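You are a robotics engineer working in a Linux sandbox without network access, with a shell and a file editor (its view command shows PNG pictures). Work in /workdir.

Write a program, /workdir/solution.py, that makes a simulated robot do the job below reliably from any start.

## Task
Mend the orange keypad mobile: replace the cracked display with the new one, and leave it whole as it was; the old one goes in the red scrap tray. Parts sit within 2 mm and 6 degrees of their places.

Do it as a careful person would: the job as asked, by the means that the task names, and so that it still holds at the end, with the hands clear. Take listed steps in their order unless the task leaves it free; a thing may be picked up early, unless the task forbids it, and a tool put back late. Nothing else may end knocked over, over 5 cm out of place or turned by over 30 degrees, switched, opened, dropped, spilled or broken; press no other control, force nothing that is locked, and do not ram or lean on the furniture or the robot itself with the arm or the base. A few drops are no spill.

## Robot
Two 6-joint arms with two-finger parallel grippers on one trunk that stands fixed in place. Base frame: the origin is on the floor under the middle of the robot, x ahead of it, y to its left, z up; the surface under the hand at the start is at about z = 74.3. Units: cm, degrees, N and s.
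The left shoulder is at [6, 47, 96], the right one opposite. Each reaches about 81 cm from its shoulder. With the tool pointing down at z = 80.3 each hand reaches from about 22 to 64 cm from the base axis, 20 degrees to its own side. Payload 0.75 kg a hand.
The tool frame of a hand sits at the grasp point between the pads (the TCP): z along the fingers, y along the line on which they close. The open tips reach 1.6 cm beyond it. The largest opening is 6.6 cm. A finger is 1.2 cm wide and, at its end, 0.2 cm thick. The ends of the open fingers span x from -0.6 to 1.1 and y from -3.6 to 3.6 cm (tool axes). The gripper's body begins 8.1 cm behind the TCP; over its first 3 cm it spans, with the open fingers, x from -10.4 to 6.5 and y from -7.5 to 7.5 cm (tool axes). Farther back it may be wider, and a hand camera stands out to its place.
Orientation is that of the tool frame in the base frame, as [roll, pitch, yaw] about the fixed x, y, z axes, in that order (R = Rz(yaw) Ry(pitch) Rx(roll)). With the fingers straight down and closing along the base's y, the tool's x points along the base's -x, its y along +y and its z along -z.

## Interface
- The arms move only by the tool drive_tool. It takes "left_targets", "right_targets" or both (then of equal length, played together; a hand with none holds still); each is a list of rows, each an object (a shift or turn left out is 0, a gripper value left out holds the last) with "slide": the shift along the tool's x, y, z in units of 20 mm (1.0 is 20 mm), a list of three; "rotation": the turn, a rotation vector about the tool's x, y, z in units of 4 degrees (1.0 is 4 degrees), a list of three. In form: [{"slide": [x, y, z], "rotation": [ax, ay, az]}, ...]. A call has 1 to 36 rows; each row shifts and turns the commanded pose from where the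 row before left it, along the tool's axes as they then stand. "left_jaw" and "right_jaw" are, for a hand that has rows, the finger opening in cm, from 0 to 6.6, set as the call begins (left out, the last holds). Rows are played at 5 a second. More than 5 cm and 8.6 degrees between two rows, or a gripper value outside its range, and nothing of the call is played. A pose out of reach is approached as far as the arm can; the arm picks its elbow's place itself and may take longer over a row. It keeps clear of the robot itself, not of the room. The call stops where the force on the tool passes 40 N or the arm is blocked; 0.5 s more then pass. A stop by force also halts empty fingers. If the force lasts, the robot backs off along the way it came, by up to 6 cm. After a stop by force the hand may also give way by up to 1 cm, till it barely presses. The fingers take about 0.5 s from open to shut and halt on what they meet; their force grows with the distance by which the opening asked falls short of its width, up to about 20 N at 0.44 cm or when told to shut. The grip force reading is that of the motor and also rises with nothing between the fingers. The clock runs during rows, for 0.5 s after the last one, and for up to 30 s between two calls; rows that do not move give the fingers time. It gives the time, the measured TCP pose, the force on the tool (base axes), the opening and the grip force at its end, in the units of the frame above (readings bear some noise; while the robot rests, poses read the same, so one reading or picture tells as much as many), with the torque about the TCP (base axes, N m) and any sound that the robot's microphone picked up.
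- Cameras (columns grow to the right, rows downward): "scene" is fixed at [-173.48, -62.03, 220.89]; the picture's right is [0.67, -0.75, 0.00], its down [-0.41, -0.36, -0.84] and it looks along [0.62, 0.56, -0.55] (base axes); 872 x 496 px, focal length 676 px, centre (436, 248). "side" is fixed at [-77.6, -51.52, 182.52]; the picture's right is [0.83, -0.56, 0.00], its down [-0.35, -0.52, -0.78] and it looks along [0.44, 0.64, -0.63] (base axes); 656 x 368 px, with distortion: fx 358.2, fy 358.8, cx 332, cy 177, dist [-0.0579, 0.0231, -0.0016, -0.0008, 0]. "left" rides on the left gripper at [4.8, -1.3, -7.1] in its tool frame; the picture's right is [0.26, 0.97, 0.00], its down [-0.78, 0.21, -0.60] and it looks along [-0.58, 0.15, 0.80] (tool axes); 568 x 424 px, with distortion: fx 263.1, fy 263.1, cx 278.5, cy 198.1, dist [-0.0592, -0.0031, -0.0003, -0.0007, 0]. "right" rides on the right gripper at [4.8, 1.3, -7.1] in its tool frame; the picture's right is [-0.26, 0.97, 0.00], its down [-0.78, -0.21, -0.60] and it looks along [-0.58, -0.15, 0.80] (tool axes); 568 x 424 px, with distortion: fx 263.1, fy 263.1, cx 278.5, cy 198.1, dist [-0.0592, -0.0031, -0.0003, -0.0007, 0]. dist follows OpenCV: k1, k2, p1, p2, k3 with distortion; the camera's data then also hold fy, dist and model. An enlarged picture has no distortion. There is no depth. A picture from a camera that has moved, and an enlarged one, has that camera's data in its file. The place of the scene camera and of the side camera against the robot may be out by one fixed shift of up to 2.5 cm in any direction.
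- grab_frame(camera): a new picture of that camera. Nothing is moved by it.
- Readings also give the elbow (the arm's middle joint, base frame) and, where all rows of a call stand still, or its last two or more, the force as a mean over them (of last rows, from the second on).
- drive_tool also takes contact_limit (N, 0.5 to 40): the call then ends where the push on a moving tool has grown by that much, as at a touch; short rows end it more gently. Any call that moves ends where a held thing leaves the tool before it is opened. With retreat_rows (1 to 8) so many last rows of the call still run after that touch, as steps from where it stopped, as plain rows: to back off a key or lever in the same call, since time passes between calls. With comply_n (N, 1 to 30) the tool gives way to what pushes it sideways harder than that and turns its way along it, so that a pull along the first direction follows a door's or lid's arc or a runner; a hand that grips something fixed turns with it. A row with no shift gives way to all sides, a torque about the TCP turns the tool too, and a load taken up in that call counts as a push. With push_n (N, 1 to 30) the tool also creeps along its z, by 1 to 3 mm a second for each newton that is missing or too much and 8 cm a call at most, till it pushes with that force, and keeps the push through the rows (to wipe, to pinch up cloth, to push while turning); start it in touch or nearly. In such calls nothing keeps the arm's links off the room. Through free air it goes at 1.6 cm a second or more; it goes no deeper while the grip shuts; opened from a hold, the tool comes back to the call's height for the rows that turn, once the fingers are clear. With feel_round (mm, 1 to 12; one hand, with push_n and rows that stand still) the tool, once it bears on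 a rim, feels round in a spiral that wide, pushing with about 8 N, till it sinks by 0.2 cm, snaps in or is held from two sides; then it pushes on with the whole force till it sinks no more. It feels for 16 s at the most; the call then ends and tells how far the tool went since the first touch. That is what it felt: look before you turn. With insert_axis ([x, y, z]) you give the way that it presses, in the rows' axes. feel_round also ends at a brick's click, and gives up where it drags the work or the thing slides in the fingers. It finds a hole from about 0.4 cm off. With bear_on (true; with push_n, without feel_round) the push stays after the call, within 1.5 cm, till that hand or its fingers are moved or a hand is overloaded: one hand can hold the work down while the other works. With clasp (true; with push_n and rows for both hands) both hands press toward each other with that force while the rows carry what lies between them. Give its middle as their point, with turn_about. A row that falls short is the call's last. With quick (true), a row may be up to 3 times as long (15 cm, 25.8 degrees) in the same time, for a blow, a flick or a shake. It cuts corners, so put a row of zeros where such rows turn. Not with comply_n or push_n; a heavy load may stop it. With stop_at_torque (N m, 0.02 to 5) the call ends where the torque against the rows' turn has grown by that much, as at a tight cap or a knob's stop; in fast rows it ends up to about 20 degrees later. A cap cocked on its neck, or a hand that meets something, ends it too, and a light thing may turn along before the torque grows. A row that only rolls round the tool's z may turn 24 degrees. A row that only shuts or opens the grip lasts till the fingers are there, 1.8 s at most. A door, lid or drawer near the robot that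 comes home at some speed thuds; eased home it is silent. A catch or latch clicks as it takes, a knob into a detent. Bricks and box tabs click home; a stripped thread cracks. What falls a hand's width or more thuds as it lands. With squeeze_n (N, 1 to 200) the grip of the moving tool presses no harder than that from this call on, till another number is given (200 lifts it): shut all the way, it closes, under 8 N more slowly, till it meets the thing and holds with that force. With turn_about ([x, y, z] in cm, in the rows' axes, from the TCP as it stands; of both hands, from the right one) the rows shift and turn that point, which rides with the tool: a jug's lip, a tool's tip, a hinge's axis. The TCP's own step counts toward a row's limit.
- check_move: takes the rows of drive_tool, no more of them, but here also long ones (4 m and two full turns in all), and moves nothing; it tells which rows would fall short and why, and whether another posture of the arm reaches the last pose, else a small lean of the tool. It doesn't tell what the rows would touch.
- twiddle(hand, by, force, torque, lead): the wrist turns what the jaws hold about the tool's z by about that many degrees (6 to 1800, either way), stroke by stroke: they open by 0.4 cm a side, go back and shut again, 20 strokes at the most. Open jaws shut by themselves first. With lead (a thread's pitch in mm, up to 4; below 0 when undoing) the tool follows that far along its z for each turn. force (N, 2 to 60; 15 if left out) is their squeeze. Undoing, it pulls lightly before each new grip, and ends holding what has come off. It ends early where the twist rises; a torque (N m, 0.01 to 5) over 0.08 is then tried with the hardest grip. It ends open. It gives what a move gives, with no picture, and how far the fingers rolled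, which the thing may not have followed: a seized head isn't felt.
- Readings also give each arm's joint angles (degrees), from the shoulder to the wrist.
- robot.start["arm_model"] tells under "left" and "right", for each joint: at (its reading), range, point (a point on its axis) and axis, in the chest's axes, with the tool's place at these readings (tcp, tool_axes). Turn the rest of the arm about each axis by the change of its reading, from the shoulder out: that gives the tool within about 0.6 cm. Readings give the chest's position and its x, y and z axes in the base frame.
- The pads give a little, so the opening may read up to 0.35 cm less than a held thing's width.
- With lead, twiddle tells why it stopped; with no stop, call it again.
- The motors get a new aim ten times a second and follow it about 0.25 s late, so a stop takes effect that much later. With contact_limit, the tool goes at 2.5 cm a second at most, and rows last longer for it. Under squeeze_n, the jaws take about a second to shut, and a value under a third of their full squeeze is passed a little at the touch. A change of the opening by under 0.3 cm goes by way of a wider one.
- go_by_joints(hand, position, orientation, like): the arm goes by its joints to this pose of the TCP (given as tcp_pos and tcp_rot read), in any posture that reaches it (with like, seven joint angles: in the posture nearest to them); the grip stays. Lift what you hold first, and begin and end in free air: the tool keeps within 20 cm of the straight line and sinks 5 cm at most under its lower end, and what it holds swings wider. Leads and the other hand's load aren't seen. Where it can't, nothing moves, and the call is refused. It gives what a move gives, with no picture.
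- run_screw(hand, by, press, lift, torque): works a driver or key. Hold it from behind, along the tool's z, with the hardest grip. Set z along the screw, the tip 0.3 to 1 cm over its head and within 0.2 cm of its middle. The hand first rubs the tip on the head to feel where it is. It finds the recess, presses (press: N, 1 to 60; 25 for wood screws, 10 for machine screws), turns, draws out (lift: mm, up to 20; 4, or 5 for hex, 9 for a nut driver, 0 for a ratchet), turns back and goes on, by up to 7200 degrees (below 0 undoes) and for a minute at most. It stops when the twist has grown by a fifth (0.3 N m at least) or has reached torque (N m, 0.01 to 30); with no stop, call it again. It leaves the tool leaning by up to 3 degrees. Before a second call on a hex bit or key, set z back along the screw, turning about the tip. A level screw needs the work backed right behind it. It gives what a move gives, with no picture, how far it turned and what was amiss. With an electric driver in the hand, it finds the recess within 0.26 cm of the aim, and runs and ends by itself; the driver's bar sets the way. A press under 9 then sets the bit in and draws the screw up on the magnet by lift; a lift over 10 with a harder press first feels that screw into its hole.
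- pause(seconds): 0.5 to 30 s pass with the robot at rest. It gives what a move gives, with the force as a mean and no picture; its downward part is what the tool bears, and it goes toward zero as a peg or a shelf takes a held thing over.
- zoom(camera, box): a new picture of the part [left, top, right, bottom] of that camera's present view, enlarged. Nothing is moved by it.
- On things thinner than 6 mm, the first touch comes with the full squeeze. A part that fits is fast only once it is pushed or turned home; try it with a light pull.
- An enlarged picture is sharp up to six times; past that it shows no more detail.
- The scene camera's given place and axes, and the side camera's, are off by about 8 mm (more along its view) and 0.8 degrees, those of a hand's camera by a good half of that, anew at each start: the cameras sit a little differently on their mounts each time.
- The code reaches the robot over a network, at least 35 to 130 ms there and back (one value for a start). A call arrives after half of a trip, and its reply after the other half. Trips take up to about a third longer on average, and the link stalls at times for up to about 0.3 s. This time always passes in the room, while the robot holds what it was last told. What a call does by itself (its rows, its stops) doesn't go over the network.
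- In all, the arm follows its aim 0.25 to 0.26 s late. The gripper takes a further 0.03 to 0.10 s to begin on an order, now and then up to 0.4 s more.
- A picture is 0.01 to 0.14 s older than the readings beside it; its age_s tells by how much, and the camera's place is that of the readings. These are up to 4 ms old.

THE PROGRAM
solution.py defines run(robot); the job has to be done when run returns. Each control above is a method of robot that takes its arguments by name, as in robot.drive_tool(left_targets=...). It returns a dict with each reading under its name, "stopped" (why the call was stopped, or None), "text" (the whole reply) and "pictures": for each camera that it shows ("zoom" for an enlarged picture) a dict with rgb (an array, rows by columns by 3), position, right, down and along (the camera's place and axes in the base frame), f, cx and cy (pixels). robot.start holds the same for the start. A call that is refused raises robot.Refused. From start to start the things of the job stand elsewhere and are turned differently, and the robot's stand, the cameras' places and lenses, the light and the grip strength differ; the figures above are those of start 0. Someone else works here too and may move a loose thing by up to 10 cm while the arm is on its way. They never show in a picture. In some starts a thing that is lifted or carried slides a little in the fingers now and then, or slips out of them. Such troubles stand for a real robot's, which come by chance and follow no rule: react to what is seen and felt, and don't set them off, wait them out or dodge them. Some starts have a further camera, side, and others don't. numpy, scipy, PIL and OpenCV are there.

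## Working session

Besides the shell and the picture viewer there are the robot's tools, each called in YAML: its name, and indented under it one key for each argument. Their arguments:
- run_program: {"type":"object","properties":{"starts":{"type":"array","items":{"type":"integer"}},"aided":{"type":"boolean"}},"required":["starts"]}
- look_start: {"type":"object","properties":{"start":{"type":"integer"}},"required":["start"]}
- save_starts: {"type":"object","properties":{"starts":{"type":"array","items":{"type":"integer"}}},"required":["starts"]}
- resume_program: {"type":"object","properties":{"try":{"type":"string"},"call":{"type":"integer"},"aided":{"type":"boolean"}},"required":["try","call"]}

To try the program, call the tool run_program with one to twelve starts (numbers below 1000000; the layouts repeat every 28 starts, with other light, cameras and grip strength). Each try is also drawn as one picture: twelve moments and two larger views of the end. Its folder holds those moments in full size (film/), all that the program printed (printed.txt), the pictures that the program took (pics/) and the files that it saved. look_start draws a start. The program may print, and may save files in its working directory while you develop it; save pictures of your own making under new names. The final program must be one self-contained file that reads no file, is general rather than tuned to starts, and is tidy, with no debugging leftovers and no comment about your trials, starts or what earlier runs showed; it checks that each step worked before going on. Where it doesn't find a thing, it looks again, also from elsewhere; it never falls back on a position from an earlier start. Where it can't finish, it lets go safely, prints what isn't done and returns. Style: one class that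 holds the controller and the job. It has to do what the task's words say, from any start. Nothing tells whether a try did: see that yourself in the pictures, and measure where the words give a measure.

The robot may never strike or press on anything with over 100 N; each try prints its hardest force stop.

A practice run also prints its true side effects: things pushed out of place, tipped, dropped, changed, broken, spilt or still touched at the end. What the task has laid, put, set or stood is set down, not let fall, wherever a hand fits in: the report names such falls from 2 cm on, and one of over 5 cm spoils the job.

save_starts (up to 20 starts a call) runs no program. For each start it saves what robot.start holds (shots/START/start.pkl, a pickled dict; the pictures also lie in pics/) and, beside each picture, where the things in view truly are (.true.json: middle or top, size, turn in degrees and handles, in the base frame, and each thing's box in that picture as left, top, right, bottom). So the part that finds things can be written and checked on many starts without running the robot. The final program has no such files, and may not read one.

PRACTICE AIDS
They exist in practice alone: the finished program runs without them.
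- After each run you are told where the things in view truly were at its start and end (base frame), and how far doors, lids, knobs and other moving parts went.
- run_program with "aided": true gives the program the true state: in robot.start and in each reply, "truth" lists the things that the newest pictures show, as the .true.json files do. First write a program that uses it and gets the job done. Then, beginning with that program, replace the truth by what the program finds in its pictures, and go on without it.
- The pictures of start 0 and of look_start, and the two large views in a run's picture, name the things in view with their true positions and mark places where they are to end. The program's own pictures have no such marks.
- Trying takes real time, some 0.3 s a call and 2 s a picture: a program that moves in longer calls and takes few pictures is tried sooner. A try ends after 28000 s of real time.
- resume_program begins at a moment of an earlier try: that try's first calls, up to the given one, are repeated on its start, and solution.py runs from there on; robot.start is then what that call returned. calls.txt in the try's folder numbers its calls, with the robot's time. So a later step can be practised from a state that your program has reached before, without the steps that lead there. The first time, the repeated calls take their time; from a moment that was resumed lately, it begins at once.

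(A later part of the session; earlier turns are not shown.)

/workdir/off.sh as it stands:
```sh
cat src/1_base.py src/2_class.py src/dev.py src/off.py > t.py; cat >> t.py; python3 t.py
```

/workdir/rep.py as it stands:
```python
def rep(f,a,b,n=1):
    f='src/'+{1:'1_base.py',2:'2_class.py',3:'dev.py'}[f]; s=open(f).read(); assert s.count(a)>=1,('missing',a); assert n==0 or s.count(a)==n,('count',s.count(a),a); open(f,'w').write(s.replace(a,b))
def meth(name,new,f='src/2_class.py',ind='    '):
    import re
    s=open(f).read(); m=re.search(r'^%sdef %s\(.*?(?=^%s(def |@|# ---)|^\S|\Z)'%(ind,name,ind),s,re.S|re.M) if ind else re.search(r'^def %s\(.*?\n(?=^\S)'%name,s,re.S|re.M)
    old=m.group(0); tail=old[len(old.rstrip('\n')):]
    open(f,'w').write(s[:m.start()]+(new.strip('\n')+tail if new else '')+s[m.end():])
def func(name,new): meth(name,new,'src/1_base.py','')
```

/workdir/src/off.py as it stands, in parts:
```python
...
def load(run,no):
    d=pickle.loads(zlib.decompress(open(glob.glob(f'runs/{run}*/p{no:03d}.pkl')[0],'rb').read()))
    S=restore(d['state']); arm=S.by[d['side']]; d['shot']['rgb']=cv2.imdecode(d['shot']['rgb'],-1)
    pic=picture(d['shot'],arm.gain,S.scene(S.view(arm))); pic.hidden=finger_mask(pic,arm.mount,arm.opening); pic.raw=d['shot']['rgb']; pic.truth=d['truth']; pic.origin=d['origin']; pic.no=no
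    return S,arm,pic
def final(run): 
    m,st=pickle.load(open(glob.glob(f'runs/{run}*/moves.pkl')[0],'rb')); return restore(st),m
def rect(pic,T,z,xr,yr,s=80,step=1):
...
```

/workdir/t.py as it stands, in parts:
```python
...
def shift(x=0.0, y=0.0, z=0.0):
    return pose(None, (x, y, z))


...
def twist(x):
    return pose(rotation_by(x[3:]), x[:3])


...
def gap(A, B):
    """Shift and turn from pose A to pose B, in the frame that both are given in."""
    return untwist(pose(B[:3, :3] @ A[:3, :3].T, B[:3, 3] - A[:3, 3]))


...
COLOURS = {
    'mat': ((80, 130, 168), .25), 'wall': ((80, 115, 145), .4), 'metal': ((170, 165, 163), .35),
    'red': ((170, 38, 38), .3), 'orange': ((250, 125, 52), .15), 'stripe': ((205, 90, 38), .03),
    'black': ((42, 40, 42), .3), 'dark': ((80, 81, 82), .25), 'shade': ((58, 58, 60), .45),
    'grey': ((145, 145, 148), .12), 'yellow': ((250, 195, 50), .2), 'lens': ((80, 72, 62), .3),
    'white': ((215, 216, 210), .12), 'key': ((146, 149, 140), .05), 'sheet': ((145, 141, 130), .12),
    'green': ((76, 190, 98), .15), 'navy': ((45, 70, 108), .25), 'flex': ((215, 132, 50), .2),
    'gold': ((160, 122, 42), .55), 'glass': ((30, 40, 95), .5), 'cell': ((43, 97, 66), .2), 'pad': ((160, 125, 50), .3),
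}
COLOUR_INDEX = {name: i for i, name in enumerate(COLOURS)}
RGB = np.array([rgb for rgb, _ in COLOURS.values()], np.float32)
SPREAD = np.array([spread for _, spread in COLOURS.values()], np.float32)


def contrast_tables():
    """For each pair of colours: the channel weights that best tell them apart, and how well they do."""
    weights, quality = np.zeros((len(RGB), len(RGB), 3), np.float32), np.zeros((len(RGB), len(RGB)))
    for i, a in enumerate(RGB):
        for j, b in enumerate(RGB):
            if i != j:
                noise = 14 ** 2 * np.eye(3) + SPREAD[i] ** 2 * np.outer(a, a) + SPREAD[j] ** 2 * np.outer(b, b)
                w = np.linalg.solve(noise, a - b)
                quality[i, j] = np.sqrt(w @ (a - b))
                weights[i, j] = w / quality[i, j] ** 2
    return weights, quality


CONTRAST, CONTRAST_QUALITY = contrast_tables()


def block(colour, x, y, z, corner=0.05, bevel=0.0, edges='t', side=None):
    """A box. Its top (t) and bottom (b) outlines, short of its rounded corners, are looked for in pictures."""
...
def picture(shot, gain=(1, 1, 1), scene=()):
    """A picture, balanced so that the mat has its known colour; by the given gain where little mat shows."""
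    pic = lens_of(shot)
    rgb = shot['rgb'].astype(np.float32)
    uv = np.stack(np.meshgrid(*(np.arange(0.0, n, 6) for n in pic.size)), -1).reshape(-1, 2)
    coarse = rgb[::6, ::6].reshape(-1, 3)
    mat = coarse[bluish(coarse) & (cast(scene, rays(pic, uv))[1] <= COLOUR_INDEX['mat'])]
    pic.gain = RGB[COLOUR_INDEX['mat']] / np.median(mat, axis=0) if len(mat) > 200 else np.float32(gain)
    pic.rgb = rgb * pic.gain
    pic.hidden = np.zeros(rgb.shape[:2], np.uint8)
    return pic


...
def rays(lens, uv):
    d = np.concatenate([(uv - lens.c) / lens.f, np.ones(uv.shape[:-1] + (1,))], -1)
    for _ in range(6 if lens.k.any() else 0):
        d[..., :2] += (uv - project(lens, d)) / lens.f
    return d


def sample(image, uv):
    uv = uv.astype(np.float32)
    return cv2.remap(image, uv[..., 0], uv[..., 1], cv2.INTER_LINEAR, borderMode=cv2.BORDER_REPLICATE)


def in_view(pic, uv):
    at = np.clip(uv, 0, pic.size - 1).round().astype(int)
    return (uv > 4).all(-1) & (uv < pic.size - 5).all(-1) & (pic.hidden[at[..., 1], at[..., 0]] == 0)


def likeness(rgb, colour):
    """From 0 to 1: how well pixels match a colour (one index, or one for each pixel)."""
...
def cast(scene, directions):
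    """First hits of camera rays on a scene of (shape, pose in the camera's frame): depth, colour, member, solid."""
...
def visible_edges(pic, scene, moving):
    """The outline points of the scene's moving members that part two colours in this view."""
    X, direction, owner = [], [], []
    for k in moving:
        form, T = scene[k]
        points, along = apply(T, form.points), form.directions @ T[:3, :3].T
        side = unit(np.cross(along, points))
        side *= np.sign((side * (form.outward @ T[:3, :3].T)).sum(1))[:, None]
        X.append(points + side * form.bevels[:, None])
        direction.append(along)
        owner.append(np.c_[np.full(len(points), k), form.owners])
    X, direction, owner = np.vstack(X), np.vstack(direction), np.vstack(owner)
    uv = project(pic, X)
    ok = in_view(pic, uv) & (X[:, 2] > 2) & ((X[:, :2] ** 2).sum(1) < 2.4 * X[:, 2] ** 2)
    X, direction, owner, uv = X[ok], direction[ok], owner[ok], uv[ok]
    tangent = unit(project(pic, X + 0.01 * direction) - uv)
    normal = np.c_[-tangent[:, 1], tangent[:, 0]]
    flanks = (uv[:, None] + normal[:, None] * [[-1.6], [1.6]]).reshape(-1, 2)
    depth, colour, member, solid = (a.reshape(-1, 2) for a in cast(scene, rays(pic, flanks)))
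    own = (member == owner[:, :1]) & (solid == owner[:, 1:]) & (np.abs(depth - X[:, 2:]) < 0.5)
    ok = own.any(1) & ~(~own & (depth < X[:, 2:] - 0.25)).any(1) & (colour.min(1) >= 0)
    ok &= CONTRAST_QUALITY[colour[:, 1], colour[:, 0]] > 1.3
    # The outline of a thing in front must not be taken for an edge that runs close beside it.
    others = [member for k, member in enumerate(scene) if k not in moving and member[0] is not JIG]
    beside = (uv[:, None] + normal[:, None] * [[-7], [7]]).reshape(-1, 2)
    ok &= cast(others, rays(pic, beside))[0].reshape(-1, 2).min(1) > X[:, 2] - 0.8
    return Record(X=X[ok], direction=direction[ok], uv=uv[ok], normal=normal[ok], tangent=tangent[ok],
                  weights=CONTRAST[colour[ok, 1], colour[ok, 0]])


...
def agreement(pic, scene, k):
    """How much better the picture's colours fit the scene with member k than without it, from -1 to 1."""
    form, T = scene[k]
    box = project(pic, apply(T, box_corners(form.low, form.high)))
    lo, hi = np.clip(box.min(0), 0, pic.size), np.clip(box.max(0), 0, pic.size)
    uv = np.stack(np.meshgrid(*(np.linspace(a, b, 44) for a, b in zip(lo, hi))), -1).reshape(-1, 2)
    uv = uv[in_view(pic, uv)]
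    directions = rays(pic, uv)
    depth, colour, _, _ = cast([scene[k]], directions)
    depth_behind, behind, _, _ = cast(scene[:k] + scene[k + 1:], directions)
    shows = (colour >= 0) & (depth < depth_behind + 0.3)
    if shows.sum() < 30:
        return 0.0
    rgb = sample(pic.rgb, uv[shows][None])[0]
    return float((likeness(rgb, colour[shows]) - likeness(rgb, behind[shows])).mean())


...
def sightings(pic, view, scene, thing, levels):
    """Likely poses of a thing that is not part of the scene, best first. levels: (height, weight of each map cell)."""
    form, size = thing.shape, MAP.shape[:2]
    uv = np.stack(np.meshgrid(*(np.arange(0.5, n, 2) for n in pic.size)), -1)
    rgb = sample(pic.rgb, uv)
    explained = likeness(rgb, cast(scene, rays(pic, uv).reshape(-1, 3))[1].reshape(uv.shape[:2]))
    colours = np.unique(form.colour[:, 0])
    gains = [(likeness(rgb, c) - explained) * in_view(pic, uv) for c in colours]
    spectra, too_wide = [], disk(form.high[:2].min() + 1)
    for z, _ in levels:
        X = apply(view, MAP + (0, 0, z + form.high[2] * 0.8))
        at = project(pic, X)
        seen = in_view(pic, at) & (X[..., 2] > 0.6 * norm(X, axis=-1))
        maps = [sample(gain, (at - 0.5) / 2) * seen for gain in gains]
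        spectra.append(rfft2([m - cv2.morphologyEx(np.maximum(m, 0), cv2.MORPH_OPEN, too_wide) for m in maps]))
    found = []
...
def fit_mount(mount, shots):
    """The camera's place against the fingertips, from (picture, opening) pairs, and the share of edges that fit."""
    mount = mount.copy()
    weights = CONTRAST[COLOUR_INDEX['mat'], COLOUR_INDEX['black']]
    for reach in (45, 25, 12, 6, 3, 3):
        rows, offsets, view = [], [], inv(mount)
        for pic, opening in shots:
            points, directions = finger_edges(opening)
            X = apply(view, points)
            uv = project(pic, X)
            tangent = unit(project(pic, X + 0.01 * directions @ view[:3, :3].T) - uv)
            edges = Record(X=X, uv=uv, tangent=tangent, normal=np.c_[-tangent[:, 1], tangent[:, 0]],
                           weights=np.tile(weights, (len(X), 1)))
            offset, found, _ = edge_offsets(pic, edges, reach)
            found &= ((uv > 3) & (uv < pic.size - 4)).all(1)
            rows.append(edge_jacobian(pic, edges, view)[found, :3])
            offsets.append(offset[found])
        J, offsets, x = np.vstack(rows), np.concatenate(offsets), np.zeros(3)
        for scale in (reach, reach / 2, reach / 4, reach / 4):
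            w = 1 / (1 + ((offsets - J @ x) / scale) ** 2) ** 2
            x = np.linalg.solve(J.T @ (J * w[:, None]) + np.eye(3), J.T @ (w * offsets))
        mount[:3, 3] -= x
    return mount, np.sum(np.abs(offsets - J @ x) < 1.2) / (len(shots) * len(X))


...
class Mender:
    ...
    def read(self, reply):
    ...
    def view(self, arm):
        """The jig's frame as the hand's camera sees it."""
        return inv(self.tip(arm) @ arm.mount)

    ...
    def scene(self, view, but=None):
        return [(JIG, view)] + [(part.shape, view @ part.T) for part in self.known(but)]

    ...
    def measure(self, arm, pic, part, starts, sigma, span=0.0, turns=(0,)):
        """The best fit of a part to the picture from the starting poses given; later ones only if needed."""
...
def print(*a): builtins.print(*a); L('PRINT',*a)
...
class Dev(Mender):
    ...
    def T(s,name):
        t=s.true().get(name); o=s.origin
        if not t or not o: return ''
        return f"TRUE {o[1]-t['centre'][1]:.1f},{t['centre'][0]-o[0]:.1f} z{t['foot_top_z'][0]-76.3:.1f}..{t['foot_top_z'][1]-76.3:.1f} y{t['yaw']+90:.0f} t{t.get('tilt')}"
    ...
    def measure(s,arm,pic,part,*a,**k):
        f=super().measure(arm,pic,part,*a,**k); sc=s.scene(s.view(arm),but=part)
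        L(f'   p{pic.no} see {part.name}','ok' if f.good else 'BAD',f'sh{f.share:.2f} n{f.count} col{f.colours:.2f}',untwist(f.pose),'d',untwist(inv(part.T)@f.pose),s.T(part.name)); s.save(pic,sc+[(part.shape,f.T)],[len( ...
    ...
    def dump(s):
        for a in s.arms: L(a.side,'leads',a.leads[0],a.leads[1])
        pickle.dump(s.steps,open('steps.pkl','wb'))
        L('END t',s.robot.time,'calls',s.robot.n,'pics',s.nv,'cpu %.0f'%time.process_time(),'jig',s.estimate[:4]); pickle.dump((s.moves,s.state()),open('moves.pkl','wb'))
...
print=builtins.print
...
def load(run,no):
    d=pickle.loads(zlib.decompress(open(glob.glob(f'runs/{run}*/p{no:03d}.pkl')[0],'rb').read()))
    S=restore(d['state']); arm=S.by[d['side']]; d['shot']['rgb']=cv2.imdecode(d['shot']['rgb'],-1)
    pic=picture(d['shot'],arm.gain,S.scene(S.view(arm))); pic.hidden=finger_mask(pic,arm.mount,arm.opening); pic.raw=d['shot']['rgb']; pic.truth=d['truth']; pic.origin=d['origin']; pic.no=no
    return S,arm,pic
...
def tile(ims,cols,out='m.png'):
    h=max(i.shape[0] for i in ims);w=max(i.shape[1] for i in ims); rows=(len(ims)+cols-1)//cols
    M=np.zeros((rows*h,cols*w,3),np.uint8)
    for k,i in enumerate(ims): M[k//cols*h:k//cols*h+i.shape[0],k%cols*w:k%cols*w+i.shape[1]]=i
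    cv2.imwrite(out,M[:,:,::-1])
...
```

View /workdir/m.png

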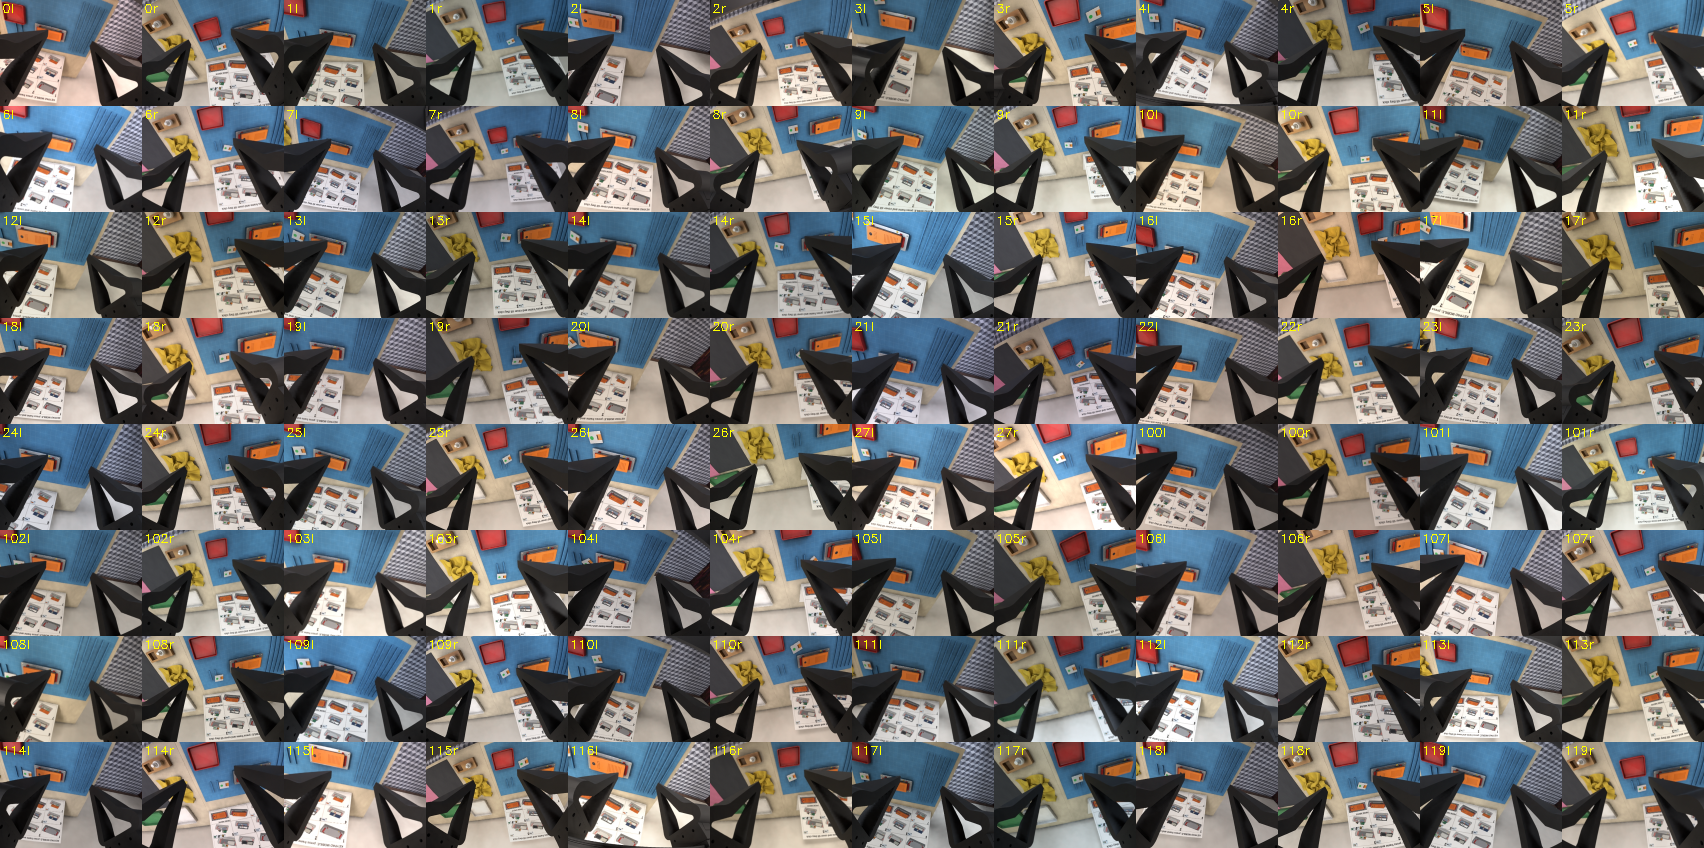

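```bash
cd /workdir && cat > dev/gather.py <<'E'
import re
out=[]
for d in sorted(glob.glob('runs/03[012]*')):
    run=d[5:]
    log=open(d+'/log.txt').read()
    nos=sorted({int(m[1]) for m in re.finditer(r'p(\d+) see \w+ ok sh(0\.[89]|1)',log)})
    if run=='032_start6': nos=[25]
    if run=='032_start2': nos=[n for n in nos if n<61]
    for no in nos:
        S,arm,pic=load(run,no); view=S.view(arm)
        sc=S.scene(view)
        uv=np.stack(np.meshgrid(*(np.arange(0.5,n,6) for n in pic.size)),-1).reshape(-1,2); uv=uv[in_view(pic,uv)]
        _,col,mem,_=cast(sc,rays(pic,uv)); rgb=sample(pic.rgb,uv[None])[0]
        out.append((run,no,pic.gain,col.astype('i1'),rgb.astype('f2')))
pickle.dump(out,open('dev/colours.pkl','wb')); print(len(out))
E
sh off.sh < dev/gather.py; sh off.sh <<'E'
D=pickle.load(open('dev/colours.pkl','rb'))
for name,i in COLOUR_INDEX.items():
    med=[];lk=[]
    for run,no,g,col,rgb in D:
        m=col==i
        if m.sum()>15:
            x=rgb[m].astype('f4'); lk.append(likeness(x,i).mean())
            if (np.median(x,0)<245*g).all(): med.append(np.median(x,0))
    if not med: continue
    med=np.array(med); o=np.argsort(med.sum(1)); q=lambda a: np.median(med[o[int(len(o)*a):int(len(o)*(a+.2))+1]],0).round().astype(int)
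    print(f'{name:7s}',len(lk),RGB[i].astype(int),'low',q(0),'mid',q(.4),'high',q(.8),'lk',np.percentile(lk,[5,25,50]))
E
```

```text
582
mat     575 [ 80 130 168] low [ 77 125 159] mid [ 80 130 167] high [ 83 134 170] lk [0.55 0.77 0.89]
wall    148 [ 80 115 145] low [36 60 78] mid [ 52  84 110] high [ 79 118 148] lk [0.56 0.74 0.8 ]
metal   464 [170 165 163] low [125 124 123] mid [181 183 182] high [243 260 262] lk [0.4  0.6  0.72]
red     366 [170  38  38] low [99 40 39] mid [174  59  55] high [230  71  65] lk [0.06 0.37 0.51]
orange  396 [250 125  52] low [138  86  44] mid [249 147  75] high [353 220 123] lk [0.07 0.11 0.37]
stripe  168 [205  90  38] low [161  83  34] mid [202 105  46] high [279 168  97] lk [0.01 0.14 0.4 ]
dark    349 [80 81 82] low [38 35 35] mid [66 66 64] high [84 86 85] lk [0.27 0.56 0.68]
shade   250 [58 58 60] low [41 40 44] mid [65 62 61] high [ 86  96 106] lk [0.34 0.5  0.67]
grey    338 [145 145 148] low [67 74 86] mid [139 143 144] high [178 180 185] lk [0.1  0.5  0.73]
yellow  16 [250 195  50] low [129  99  28] mid [254 204  72] high [303 280  96] lk [0.06 0.27 0.46]
lens    142 [80 72 62] low [80 69 64] mid [91 83 75] high [156 147 126] lk [0.05 0.3  0.48]
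white   331 [215 216 210] low [114 111 104] mid [192 192 189] high [280 282 275] lk [0.11 0.42 0.6 ]
key     63 [146 149 140] low [150 148 141] mid [202 212 198] high [264 284 269] lk [0.01 0.03 0.17]
sheet   53 [145 141 130] low [72 69 63] mid [131 132 117] high [178 175 167] lk [0.22 0.5  0.72]
green   86 [ 76 190  98] low [ 20 105  40] mid [ 48 164  73] high [ 95 200 113] lk [0.11 0.27 0.5 ]
navy    245 [ 45  70 108] low [30 45 68] mid [ 59  81 112] high [ 87 118 163] lk [0.03 0.51 0.75]
flex    138 [215 132  50] low [172 102  36] mid [210 128  52] high [259 166  83] lk [0.3  0.66 0.82]
gold    144 [160 122  42] low [90 79 36] mid [153 119  54] high [211 181  84] lk [0.1  0.4  0.57]
glass   45 [30 40 95] low [12 17 46] mid [32 42 85] high [ 48  57 116] lk [0.5  0.64 0.75]
cell    139 [43 97 66] low [29 64 59] mid [ 63 125  91] high [ 80 146 110] lk [0.24 0.38 0.57]
pad     22 [160 125  50] low [173 142  59] mid [208 166  71] high [250 198  92] lk [0.17 0.29 0.54]
```

```bash
cd /workdir && grep -n 'CONTRAST\|likeness(' src/*.py | cut -c1-170 && python3 - <<'E'
from rep import *
rep(1,"'red': ((170, 38, 38), .3), 'orange': ((250, 125, 52), .15), 'stripe': ((205, 90, 38), .03),","'red': ((170, 44, 42), .3), 'orange': ((250, 136, 62), .15), 'stripe': ((203, 102, 46), .03),")
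rep(1,"'green': ((76, 190, 98), .15)","'green': ((54, 170, 78), .15)")
rep(1,"'cell': ((43, 97, 66), .2), 'pad': ((160, 125, 50), .3),","'cell': ((48, 108, 74), .2), 'pad': ((185, 146, 60), .3),")
rep(1,"""SPREAD = np.array([spread for _, spread in COLOURS.values()], np.float32)
""","""SPREAD = np.array([spread for _, spread in COLOURS.values()], np.float32)
GLOSSY = np.isin(list(COLOURS), ['red', 'orange', 'stripe', 'yellow', 'green', 'flex', 'gold', 'cell', 'pad'])
""")
func('contrast_tables','''
def contrast_tables(ceiling):
    """For each pair of colours, clipped at a ceiling: the channel weights that best tell them apart, and how well."""
    rgb = np.minimum(RGB, ceiling)
    varying = SPREAD[:, None] * RGB * (RGB < ceiling)
    variance = varying[:, :, None] * varying[:, None]
    step = rgb[:, None] - rgb
    w = np.linalg.solve(14 ** 2 * np.eye(3) + variance[:, None] + variance, step[..., None])[..., 0]
    power = np.maximum((w * step).sum(-1), 1e-6)
    return np.float32(w / power[..., None]), np.sqrt(power)
''')
rep(1,"""CONTRAST, CONTRAST_QUALITY = contrast_tables()


""","")
rep(1,"""    pic.rgb = rgb * pic.gain
""","""    pic.rgb, pic.ceiling = rgb * pic.gain, 247 * pic.gain
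    pic.contrast, pic.quality = contrast_tables(pic.ceiling)
""")
rep(1,"ok &= CONTRAST_QUALITY[","ok &= pic.quality[")
rep(1,"weights=CONTRAST[colour","weights=pic.contrast[colour")
rep(1,"""    weights = CONTRAST[COLOUR_INDEX['mat'], COLOUR_INDEX['black']]
""","")
rep(1,"weights=np.tile(weights, (len(X), 1)))","weights=np.tile(pic.contrast[COLOUR_INDEX['mat'], COLOUR_INDEX['black']], (len(X), 1)))")
func('likeness','''
def likeness(pic, rgb, colour):
    """From 0 to 1: how well pixels of a picture match a colour (one index, or one for each pixel)."""
    # Glare can make the main board as bright as the mat, but its blue stays the more violet one.
    red, green, blue = np.moveaxis(rgb, -1, 0)
    violet = np.clip(((red + blue) / 2 - green) / 4, 0, 1) * np.clip((blue - red) / 15 - 1, 0, 1)
    mean, glossy = RGB[colour], GLOSSY[colour]
    length, tint = norm(mean, axis=-1), mean - mean.mean(-1, keepdims=True)
    rgb = np.where(rgb > pic.ceiling, np.maximum(rgb, mean), rgb)
    glare = rgb.mean(-1) - mean.mean(-1) * (rgb * tint).sum(-1) / ((tint ** 2).sum(-1) + 1)
    rgb = rgb - (np.clip(glare, 0, 0.15 * length) * glossy)[..., None]
    scale = (rgb * mean).sum(-1) / length ** 2
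    hue_error = norm(rgb - scale[..., None] * mean, axis=-1) / (7 + 0.05 * norm(rgb, axis=-1))
    brightness_error = (scale - 1) / (SPREAD[colour] * 0.6 + 0.08 + 12 / length + 0.1 * glossy)
    match = 1 / (1 + ((hue_error ** 2 + brightness_error ** 2) / 3) ** 2)
    return np.select([np.equal(colour, COLOUR_INDEX['navy']), np.equal(colour, COLOUR_INDEX['mat'])],
                     [np.maximum(0.6 * match, violet), match * (1 - violet)], match).astype(np.float32)
''')
rep(1,"likeness(rgb, colour[shows]) - likeness(rgb, behind[shows])","likeness(pic, rgb, colour[shows]) - likeness(pic, rgb, behind[shows])")
rep(1,"explained = likeness(rgb,","explained = likeness(pic, rgb,")
rep(1,"(likeness(rgb, c) - explained)","(likeness(pic, rgb, c) - explained)")
E
sh off.sh <<'E'
D=pickle.load(open('dev/colours.pkl','rb'))
for name,i in COLOUR_INDEX.items():
    lk=[]
    for run,no,g,col,rgb in D:
        m=col==i
        if m.sum()>15: lk.append(likeness(Record(ceiling=247*g),rgb[m].astype('f4'),i).mean())
    if lk: print(f'{name}',np.percentile(lk,[5,25,50]),end='; ')
E
```

```text
src/1_base.py:106:CONTRAST, CONTRAST_QUALITY = contrast_tables()
src/1_base.py:300:def likeness(rgb, colour):
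src/1_base.py:370:    ok &= CONTRAST_QUALITY[colour[:, 1], colour[:, 0]] > 1.3
src/1_base.py:376:                  weights=CONTRAST[colour[ok, 1], colour[ok, 0]])
src/1_base.py:464:    return float((likeness(rgb, colour[shows]) - likeness(rgb, behind[shows])).mean())
src/1_base.py:512:    explained = likeness(rgb, cast(scene, rays(pic, uv).reshape(-1, 3))[1].reshape(uv.shape[:2]))
src/1_base.py:514:    gains = [(likeness(rgb, c) - explained) * in_view(pic, uv) for c in colours]
src/1_base.py:622:    weights = CONTRAST[COLOUR_INDEX['mat'], COLOUR_INDEX['black']]
mat [0.55 0.77 0.89]; wall [0.56 0.74 0.8 ]; metal [0.4  0.6  0.72]; red [0.17 0.66 0.79]; orange [0.36 0.63 0.76]; stripe [0.37 0.84 0.94]; dark [0.27 0.56 0.68]; shade [0.34 0.5  0.67]; grey [0.1  0.5  0.73]; yellow [0.09 0.64 0.73]; lens [0.05 0.3  0.48]; white [0.11 0.42 0.6 ]; key [0.01 0.03 0.17]; sheet [0.22 0.5  0.72]; green [0.37 0.59 0.8 ]; navy [0.03 0.51 0.75]; flex [0.61 0.84 0.9 ]; gold [0.24 0.62 0.74]; glass [0.5  0.64 0.75]; cell [0.51 0.69 0.8 ]; pad [0.39 0.63 0.75]; 
```

```bash
cd /workdir && cat > dev/regress.py <<'E'
import re,collections
res=collections.defaultdict(list)
for d in sorted(glob.glob('runs/03[012]*')):
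    run=d[5:]
    log=open(d+'/log.txt').read(); seen=set()
    for m in re.finditer(r'p(\d+) see (\w+) (?:ok|BAD) sh(0\.[789]\d|1.00) n(\d+) col(\S+) \[([^\]]*)\]',log):
        no,name=int(m[1]),m[2]
        if run=='032_start6' and no>25 or run=='032_start2' and no>60 or no in seen or (no%2 and run!='032_start6'): continue
        seen.add(no); T=twist(np.array(m[6].split(),float))
        S,arm,pic=load(run,no); part=S.parts[name]; row=[]
        for k in (1,None):
            if k is None:
                k=258/(168/pic.gain[2]); shot=dict(rgb=np.clip(pic.raw*k,0,255).astype('u1'),f=pic.f[0],fy=pic.f[1],cx=pic.c[0]+.5,cy=pic.c[1]+.5,dist=pic.k,right=pic.given[:3,0],down=pic.given[:3,1],along=pic.given[:3,2],position=pic.given[:3,3])
                h=pic.hidden; pic=picture(shot,pic.gain/k,S.scene(S.view(arm))); pic.hidden=h
            f=S.measure(arm,pic,part,[T@shift(.05,-.05)],(.2,.2,.12,2,2,3)); row+=[f.share,f.colours,norm(gap(T,f.pose)[:2]),f.good]
            if not f.good: print(run,no,name,part.place,'k%.1f'%k,'sh%.2f n%d col%.2f'%(f.share,f.count,f.colours))
        res[name].append(row)
for n,r in res.items():
    r=np.array(r,float); print(n,len(r),'p5',np.percentile(r,5,axis=0)[[0,1,4,5]],'p50',np.percentile(r,50,axis=0)[[0,1,4,5]],'err95',np.percentile(r,95,axis=0)[[2,6]])
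E
time sh off.sh < dev/regress.py
```

```text
030_start0 26 speaker seat k1.0 sh0.16 n20 col0.44
030_start0 26 speaker seat k2.6 sh0.17 n22 col0.44
031_start11 34 camera hand k1.9 sh0.39 n29 col0.78
031_start16 70 frame hand k1.0 sh0.74 n172 col0.12
031_start3 20 battery seat k1.0 sh0.43 n65 col0.59
031_start3 20 battery seat k2.5 sh0.42 n74 col0.58
031_start3 54 new hand k1.0 sh0.88 n114 col-0.02
031_start3 54 new hand k2.2 sh0.91 n117 col0.09
031_start5 30 camera seat k1.0 sh0.17 n21 col0.25
031_start5 30 camera seat k1.8 sh0.19 n23 col0.21
032_start1 10 tray lost k1.0 sh0.00 n0 col0.53
032_start1 10 tray lost k1.6 sh0.00 n0 col0.51
032_start1 24 battery hand k1.0 sh0.00 n0 col0.00
032_start1 24 battery hand k2.2 sh0.00 n0 col0.00
032_start1 30 speaker mat k1.0 sh0.00 n0 col0.00
032_start1 30 speaker mat k2.4 sh0.00 n0 col0.00
032_start1 32 camera hand k1.0 sh0.08 n6 col0.04
032_start1 32 camera hand k2.2 sh0.09 n7 col0.06
032_start1 34 camera hand k1.0 sh0.00 n0 col0.00
032_start1 34 camera hand k1.8 sh0.00 n0 col0.00
032_start1 40 frame mat k1.0 sh0.39 n15 col-0.15
032_start1 40 frame mat k2.0 sh0.29 n14 col0.01
032_start1 50 old loose k1.0 sh0.00 n0 col0.00
032_start1 50 old loose k1.9 sh0.00 n0 col0.00
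032_start1 52 new loose k1.0 sh0.00 n0 col-0.75
032_start1 52 new loose k2.0 sh0.00 n0 col-0.75
032_start1 56 new loose k1.0 sh0.00 n0 col-0.96
032_start1 56 new loose k1.9 sh0.00 n0 col-0.92
032_start1 58 new hand k1.0 sh0.00 n0 col0.00
032_start1 58 new hand k2.3 sh0.00 n0 col0.00
032_start1 60 new hand k1.0 sh0.06 n9 col0.10
032_start1 60 new hand k2.7 sh0.08 n11 col0.10
032_start1 62 new hand k1.0 sh0.09 n14 col0.50
032_start1 62 new hand k2.1 sh0.11 n18 col0.49
032_start1 64 board mat k1.0 sh0.00 n0 col0.00
032_start1 64 board mat k2.5 sh0.00 n0 col0.00
032_start1 68 board mat k1.0 sh0.00 n0 col0.00
032_start1 68 board mat k1.7 sh0.00 n0 col0.00
032_start1 74 board mat k1.0 sh0.00 n0 col0.00
032_start1 74 board mat k1.8 sh0.00 n0 col0.00
032_start1 76 board mat k1.0 sh0.00 n0 col0.00
032_start1 76 board mat k1.6 sh0.00 n0 col0.00
032_start1 82 board mat k1.0 sh0.00 n0 col0.00
032_start1 82 board mat k1.9 sh0.00 n0 col0.00
032_start1 84 board mat k1.0 sh0.00 n0 col0.00
032_start1 84 board mat k1.7 sh0.00 n0 col0.00
032_start7 64 board hand k1.0 sh0.26 n34 col0.64
032_start7 64 board hand k2.2 sh0.31 n41 col0.60
032_start7 82 board hand k1.0 sh0.30 n32 col0.70
032_start7 82 board hand k2.9 sh0.29 n38 col0.37
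tray 14 p5 [0.61 0.59 0.62 0.58] p50 [0.96 0.85 0.96 0.82] err95 [0.14 0.13]
cover 43 p5 [0.9  0.49 0.83 0.49] p50 [0.98 0.91 0.93 0.84] err95 [0.19 0.19]
battery 39 p5 [0.71 0.63 0.7  0.66] p50 [0.91 0.73 0.87 0.79] err95 [0.06 0.07]
speaker 40 p5 [0.71 0.42 0.7  0.44] p50 [0.87 0.69 0.85 0.68] err95 [0.12 0.13]
camera 37 p5 [0.16 0.21 0.17 0.18] p50 [0.89 0.76 0.63 0.68] err95 [0.08 0.1 ]
frame 39 p5 [0.79 0.19 0.79 0.2 ] p50 [0.91 0.54 0.9  0.66] err95 [0.09 0.07]
board 52 p5 [0. 0. 0. 0.] p50 [0.79 0.75 0.79 0.73] err95 [0.2 0.2]
old 21 p5 [0.8  0.27 0.63 0.28] p50 [0.92 0.51 0.85 0.57] err95 [0.1  0.09]
new 46 p5 [ 0.02 -0.01  0.02  0.02] p50 [0.95 0.77 0.93 0.78] err95 [0.14 0.15]
real	2m5.424s
user	1m56.503s
sys	0m9.028s
```

```bash
cd /workdir && sed -i "s#glob.glob(f'runs/{run}\*/p#glob.glob(f'runs/{run}/p#; s#glob.glob(f'runs/{run}\*/moves#glob.glob(f'runs/{run}/moves#" src/off.py && sed 's/  */ /g' runs/032_start7/log.txt | awk '/== pick cover from mat/{f=1} f' | head -12 | cut -c1-200; sed 's/  */ /g' runs/032_start7/log.txt | awk '/== pick cover from seat/{f=1} f' | head -14 | cut -c1-200; echo; sed 's/  */ /g' runs/032_start7/log.txt | awk '/== pick board from mat/{f=1} /== pick frame from mat/{f=0} f' | cut -c1-150 | grep -v -e '->'
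```

```text
== pick cover from mat t=653.5 call 569 cpu 92 left at [0. 0. 0.4] dir 0 lean 15 cost 0.0
 p113 fix l ok 85/176 jump [-0. -0.03 0.05 0.06 0.02 -0.08] tip [-1.27 -8.92 1.57]
 p114 see cover ok sh0.84 n405 col0.70 [-0.68 -7.55 -1.92 -0.16 0.14 -0.05] d [ 0.76 1.12 0.09 -0.32 0.12 0.14] TRUE -0.2,-7.5 z-2.0..-1.1 y0 t0
PRINT Trying again: the back cover cannot be taken as it seems to lie.
 p115 fix l ok 426/568 jump [-0.03 0.09 -0.05 0.16 0.03 -0.05] tip [ 1.82 -6.33 7.95]
 p116 see cover ok sh1.00 n531 col0.71 [-0.21 -7.57 -2.01 0.05 0.03 -0.19] d [ 0.04 -0.07 -0.01 0.05 0.03 -0.19] TRUE -0.2,-7.5 z-2.0..-1.1 y0 t0
 p116 see cover BAD sh0.33 n177 col0.62 [ -0.21 -7.57 -2.03 0.06 -0.25 179.84] d [ 0.04 -0.07 -0.03 0.06 -0.25 179.84] TRUE -0.2,-7.5 z-2.0..-1.1 y0 t0
 p116 see cover BAD sh0.33 n177 col0.62 [ -0.22 -7.57 -2.01 -0.31 -1.32 179.87] d [ 0.03 -0.07 -0.01 -0.31 -1.32 179.87] TRUE -0.2,-7.5 z-2.0..-1.1 y0 t0
PRINT Trying again: the back cover cannot be taken as it seems to lie.
 p117 fix l ok 406/585 jump [ 0.02 -0. -0.01 -0.01 -0.04 0.02] tip [ 2.34 -6.41 7.74]
 p118 see cover ok sh1.00 n531 col0.73 [-0.27 -7.6 -1.92 -0.01 0.17 -0.26] d [-0.02 -0.1 0.08 -0.01 0.17 -0.26] TRUE -0.2,-7.5 z-2.0..-1.1 y0 t0
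 p118 see cover BAD sh0.32 n170 col0.62 [ -0.92 -7.6 -1.97 -0.05 0.12 179.81] d [ -0.67 -0.1 0.03 -0.05 0.12 179.81] TRUE -0.2,-7.5 z-2.0..-1.1 y0 t0
== pick cover from seat t=65.0 call 34 cpu 22 left at [0. 0. 0.4] dir 0 lean 15 cost 0.0
 p16 fix l ok 651/693 jump [ 0.04 0.11 -0.09 0.15 -0.07 0.02] tip [ 0.07 -0.2 3.46]
 p16 see cover ok sh0.98 n497 col0.64 [-0. 0. 1.5 0.11 0.04 0.01] d [-0. 0. -0. 0.11 0.04 0.01] TRUE 0.0,0.0 z1.5..2.4 y0 t0
 settle 2 [ 0.02 0.05 0.08 0.35 -0.09 -0.01]
 shut w 5.32 tip [0.05 0.03 1.99]
 ! 76.2 None ['heard: pop']
 p17 see cover ok sh0.98 n474 col0.58 [ 0.29 0.3 2.42 0.96 -0.79 -0.11] d [ 0. 0.02 -0.01 0.03 -0.02 0.05] TRUE 0.3,0.3 z2.3..3.5 y0 t1
 held w 5.32 grasp off [-0.05 -0.01 -0.09 -0.33 0.07 0.16] clicks 1
 carry to [-1.5 -8.75 -2. 0. 0. 0. ]
 p18 fix l ok 55/109 jump [-0.04 -0.04 -0.02 0.02 0.09 -0.14] tip [-1.54 -8.81 -0.25]
 p19 see cover ok sh0.97 n473 col0.65 [-1.59 -8.82 -0.75 0.19 0.07 0.04] d [-0. 0. -0. 0.09 0.02 -0.04] TRUE -1.6,-8.9 z-0.8..0.1 y0 t0
 settle 2 [ 0.02 0.07 0.08 0.42 0.08 -0.17]
 let go [-1.48 -8.68 -1.97 0.42 0.08 -0.17] F [-0.1, 0.3, 3.3]
 p20 see cover ok sh0.99 n500 col0.61 [-1.44 -8.66 -2.01 0.16 0.03 -0.19] d [ 0.04 0.01 -0.04 -0.26 -0.05 -0.02] TRUE -1.5,-8.7 z-2.0..-1.1 y0 t0

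== pick board from mat t=315.8 call 245 cpu 49 right at [1.2 0. 0.28] dir 180 lean 15 cost 0.0
 p58 fix r FAILED 0/32 jump [0. 0. 0. 0. 0. 0.] tip [ -4.63 -15.41 1.4 ]
 p59 see board ok sh0.69 n118 col0.80 [ -5.96 -15.13 -1.73 -0.12 0.08 1.11] d [-0.05 0.11 0.21 -0.86 0.09 -0.31] TRUE -6.0,-15.3 z-2.0..-1.6 y1 t0
 p59 see board ok sh0.70 n121 col0.79 [ -5.97 -15.13 -1.7 -0.34 -0.01 1.11] d [-0.05 0.11 0.23 -1.09 0. -0.31] TRUE -6.0,-15.3 z-2.0..-1.6 y1 t0
 settle 8 [-0.06 0.03 0.03 0.5 0.26 0.16]
 shut w 2.97 tip [ -4.92 -15.19 -1.43]
 p60 see board ok sh0.66 n83 col0.81 [ -6.35 -15.04 -0.74 0.29 0.21 1.14] d [-0.1 -0.03 0.09 0.11 -0.56 -0.07] TRUE -6.3,-15.2 z-1.2..-0.6 y1 t1
 p60 see board ok sh0.66 n83 col0.81 [ -6.35 -15.04 -0.74 0.3 0.21 1.14] d [-0.1 -0.03 0.09 0.12 -0.56 -0.07] TRUE -6.3,-15.2 z-1.2..-0.6 y1 t1
 held w 2.97 grasp off [ 0.06 0.06 0.06 -0.3 -1.02 -0.27] clicks 0
 insert 333.3
 carry to [ 0. -4.5 0.9 0. 0. 0. ]
 p61 fix r ok 373/387 jump [ 0.42 0.63 -0.05 0.38 -0.08 -0.78] tip [-0.32 -5.07 3.76]
 carry to [0. 0. 0.9 0. 0. 0. ]
 p62 fix r FAILED 0/116 jump [0. 0. 0. 0. 0. 0.] tip [1.32 0.27 2.38]
 p63 fix r FAILED 0/106 jump [0. 0. 0. 0. 0. 0.] tip [1.32 0.27 2.38]
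 p62 see board ok sh0.91 n115 col0.73 [ 0.2 0.27 2.03 0.37 -1.18 -0.21] d [ 0.03 -0.06 -0.15 0.15 -1.15 -0.17] TRUE -0.1,-0.4 z1.8..2.5 y1 t1
 settle 2 [ 0.04 -0.04 -0.18 0.02 0.24 -0.14]
 p64 fix r FAILED 2/189 jump [0. 0. 0. 0. 0. 0.] tip [ 1.09 -0.01 1.41]
 p65 fix r ok 117/180 jump [-0.27 -0.64 -0.18 -0.6 0.16 -0.02] tip [ 0.82 -0.64 1.23]
 p64 see board ok sh0.83 n98 col0.70 [-0.3 -0.65 0.97 -0.53 1.46 0.17] d [-0. 0.01 0.05 -0.03 0.86 0.15] TRUE -0.5,-0.7 z0.9..1.7 y1 t2
 settle 8 [-0.03 -0.02 0.06 -0.2 0.04 0.03]
 p66 fix r ok 141/181 jump [-0.11 -0.06 0.16 0.03 0.35 0.7 ] tip [ 1.05 -0.14 1.41]
 p66 see board ok sh0.90 n113 col0.80 [-0.08 -0.14 1.17 -0.73 2.22 0.45] d [-0. 0.01 0.05 -0.25 1.93 -0.28] TRUE -0.1,-0.2 z0.9..1.7 y1 t2
 settle 6 [ 0.12 -0.08 -0.05 0.23 0.03 -0.18]
 p67 fix r ok 153/195 jump [-0.01 -0.02 0.03 0.12 0.07 0.13] tip [ 1.14 -0.09 1.42]
 p67 see board ok sh0.91 n99 col0.79 [ 0.01 -0.09 1.22 0.03 2.45 0.23] d [-0.01 0. 0.08 -0.12 2.35 0.13] TRUE 0.0,-0.1 z0.9..1.7 y0 t2
 settle 6 [ 0.02 -0.01 -0.26 0.2 0.14 -0.05]
 p68 fix r ok 139/189 jump [ 0.02 -0.04 -0.02 0.02 -0.01 0.04] tip [1.15 0.03 1.26]
 p68 see board ok sh0.70 n86 col0.70 [ 0.04 0.03 1.12 0.09 -1.49 0.29] d [-0. -0.01 0.1 0.16 -1.82 0.34] TRUE 0.0,0.0 z0.9..1.4 y0 t0
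 p68 see board ok sh0.72 n88 col0.70 [ 0.04 0.02 1.12 -0.03 -1.5 0.11] d [-0. -0.02 0.1 0.04 -1.83 0.16] TRUE 0.0,0.0 z0.9..1.4 y0 t0
 let go [ 0.04 0.03 1.12 0.09 -1.49 0.29] F [3.1, 2.3, 11.4]
 p69 fix r ok 144/204 jump [-0.03 -0.02 -0.03 -0.01 0.03 0.05] tip [1.32 0.15 2.95]
 p69 see board ok sh0.72 n119 col0.72 [ 0.04 0.06 1.15 0.01 -2.06 0.2 ] d [ 0.01 0.03 0.02 -0.08 -0.57 -0.09] TRUE 0.0,0.0 z0.9..1.3 y0 t0
== pick board from loose t=398.2 call 334 cpu 60 right at [1.2 0. 0.28] dir 180 lean 15 cost 0.3
 p70 fix r ok 118/191 jump [ 0.03 0.01 0. 0.03 -0.05 0.03] tip [ 1.37 -0.06 4.26]
 p71 see board ok sh0.66 n117 col0.71 [ 0.05 0.06 1.1 -0.2 -1.54 0.2 ] d [ 0.01 -0. -0.05 -0.21 0.52 0.01] TRUE 0.0,0.0 z0.9..1.3 y0 t0
 p71 see board ok sh0.78 n136 col0.71 [ 0.04 0.05 1.13 -0.72 -2.71 0.16] d [-0. -0.01 -0.02 -0.73 -0.66 -0.02] TRUE 0.0,0.0 z0.9..1.3 y0 t0
 settle 3 [ 0.08 -0.08 -0.2 0.05 -0.26 -0.05]
 settle 5 [ 0.03 -0.06 0.01 0.04 -0.17 0.24]
 shut w 2.97 tip [1.15 0.2 2.19]
 p72 see board ok sh0.84 n94 col0.81 [-0.16 0.28 2.54 -0.41 1.14 -0.04] d [-0.06 0.11 0.53 -0.17 3.36 -0.16] TRUE -0.3,0.3 z2.5..3.2 y0 t1
 held w 2.97 grasp off [-0.02 -0.02 -0.19 -0.52 3.53 -0.16] clicks 0
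 insert 415.4
 carry to [0. 4.5 0.9 0. 0. 0. ]
PRINT Trying again: a move is out of the right arm's reach.
 carry to [ -6. -15.5 -2. 0. 0. 0. ]
 p73 fix r FAILED 0/0 jump [0. 0. 0. 0. 0. 0.] tip [ -4.6 -15.72 -0.35]
 p74 see board BAD sh0.37 n41 col0.81 [ -5.77 -15.72 -0.93 0.13 2.88 -1.12] d [ 0.01 0.01 -0.03 0.15 3.43 -0.98] TRUE -6.0,-15.7 z-1.2..-0.4 y0 t2
 p74 see board BAD sh0.39 n46 col0.76 [ -5.78 -15.41 -0.84 0.11 3.61 -0.28] d [ 0. 0.32 0.06 0.14 4.16 -0.15] TRUE -6.0,-15.7 z-1.2..-0.4 y0 t2
 settle 5 [-0. -0.02 0.11 -0.05 -0.26 -0.1 ]
 let go [ -6. -15.51 -1.94 -0.05 -0.26 -0.1 ] F [-1.9, -5.8, 5.2]
 p75 see board ok sh0.72 n104 col0.77 [ -6.07 -15.44 -1.76 -0.22 0.25 -0.11] d [-0.06 0.07 0.18 -0.16 0.5 -0.01] TRUE -6.2,-15.4 z-2.0..-1.6 y0 t0
== pick board from mat t=434.1 call 364 cpu 65 right at [1.2 0. 0.28] dir 180 lean 15 cost 0.0
 p76 fix r FAILED 3/21 jump [0. 0. 0. 0. 0. 0.] tip [ -4.66 -15.63 1.36]
 p77 see board ok sh0.69 n118 col0.79 [ -5.99 -15.43 -1.8 -0.1 0.08 -0.29] d [ 0.08 0.01 -0.03 0.12 -0.17 -0.18] TRUE -6.2,-15.4 z-2.0..-1.6 y0 t0
 p77 see board ok sh0.69 n119 col0.79 [ -5.99 -15.43 -1.77 0.11 -0.02 -0.28] d [ 0.08 0.02 -0.01 0.32 -0.27 -0.17] TRUE -6.2,-15.4 z-2.0..-1.6 y0 t0
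 settle 3 [ 0.06 -0.03 0.06 0.02 0.16 -0.06]
 shut w 2.96 tip [ -4.7 -15.51 -1.44]
 p78 see board ok sh0.65 n82 col0.82 [ -6.36 -15.32 -0.62 0.03 0.01 0.1 ] d [-0.06 -0.02 0.15 -0.2 -0.96 0.48] TRUE -6.5,-15.3 z-1.0..-0.4 y0 t1
 p78 see board ok sh0.49 n65 col0.77 [ -6.34 -14.97 -0.79 0.28 -1.41 0.19] d [-0.04 0.33 -0.03 0.06 -2.38 0.57] TRUE -6.5,-15.3 z-1.0..-0.4 y0 t1
 held w 2.96 grasp off [-0.15 0.06 0.08 -0.02 -0.93 0.5 ] clicks 0
 insert 446.5
 carry to [ 0. -4.5 0.9 0. 0. 0. ]
 p79 fix r ok 389/408 jump [ 0.43 0.86 -0.01 0.39 -0. -1. ] tip [-0.33 -5.36 3.7 ]
 carry to [0. 0. 0.9 0. 0. 0. ]
 p80 fix r FAILED 16/155 jump [0. 0. 0. 0. 0. 0.] tip [ 0.92 -0.26 2.77]
 p81 fix r ok 93/99 jump [ 0.06 -0.36 -0.22 -0.23 0.24 0.46] tip [ 0.98 -0.62 2.55]
 p80 see board ok sh0.79 n100 col0.68 [-0.34 -0.61 2.22 0.24 -0.78 -0.35] d [ 0.03 -0.04 -0.16 -0.02 -1.37 -1.12] TRUE -0.4,-0.6 z1.9..2.6 y0 t1
 settle 5 [ 0.02 0.07 0.09 -0.03 0.4 -0.12]
 p82 fix r FAILED 2/178 jump [0. 0. 0. 0. 0. 0.] tip [ 1.42 -0.02 1.2 ]
 p83 fix r ok 115/185 jump [-0.34 -0.39 0.01 -0.43 -0.27 -0.21] tip [ 1.08 -0.41 1.21]
 p82 see board ok sh0.85 n104 col0.80 [-0.26 -0.42 0.96 -0.74 1.37 -0.14] d [-0. -0.01 0.06 0. 1.54 0.19] TRUE -0.5,-0.5 z1.0..1.7 y1 t2
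 settle 5 [ 0.08 -0.05 -0.09 -0.05 -0.04 -0.03]
 p84 fix r ok 141/180 jump [-0.19 -0.06 0.24 -0.02 0.3 0.55] tip [ 1.31 -0.12 1.46]
 p84 see board ok sh0.88 n111 col0.80 [-0.03 -0.12 1.23 -0.63 1.95 0.44] d [-0.01 0.02 0.06 -0.35 1.89 -0.13] TRUE -0.1,-0.1 z1.0..1.7 y1 t1
 settle 5 [-0.01 -0.03 -0.04 0.43 -0.03 -0.18]
 p85 fix r ok 144/187 jump [ 0. 0.01 0.01 0.14 -0.1 0.11] tip [ 1.41 -0.03 1.3 ]
 p85 see board ok sh0.88 n111 col0.81 [ 0.08 -0.02 1.11 0.05 -1.44 0.12] d [-0.01 -0.01 0.09 -0.22 -1.31 0.31] TRUE 0.0,0.0 z0.9..1.4 y0 t1
 let go [ 0.08 -0.02 1.11 0.05 -1.44 0.12] F [-5.2, -5.9, 4.7]
 p86 fix r ok 144/202 jump [-0.02 -0.03 -0.02 -0.02 -0.02 0.1 ] tip [1.62 0.03 3.08]
 p86 see board ok sh0.76 n128 col0.74 [ 0.09 -0. 1.11 -0.28 -2. 0.4 ] d [ 0.01 0.02 -0.01 -0.33 -0.57 0.29] TRUE 0.0,0.0 z0.9..1.3 y0 t0
```

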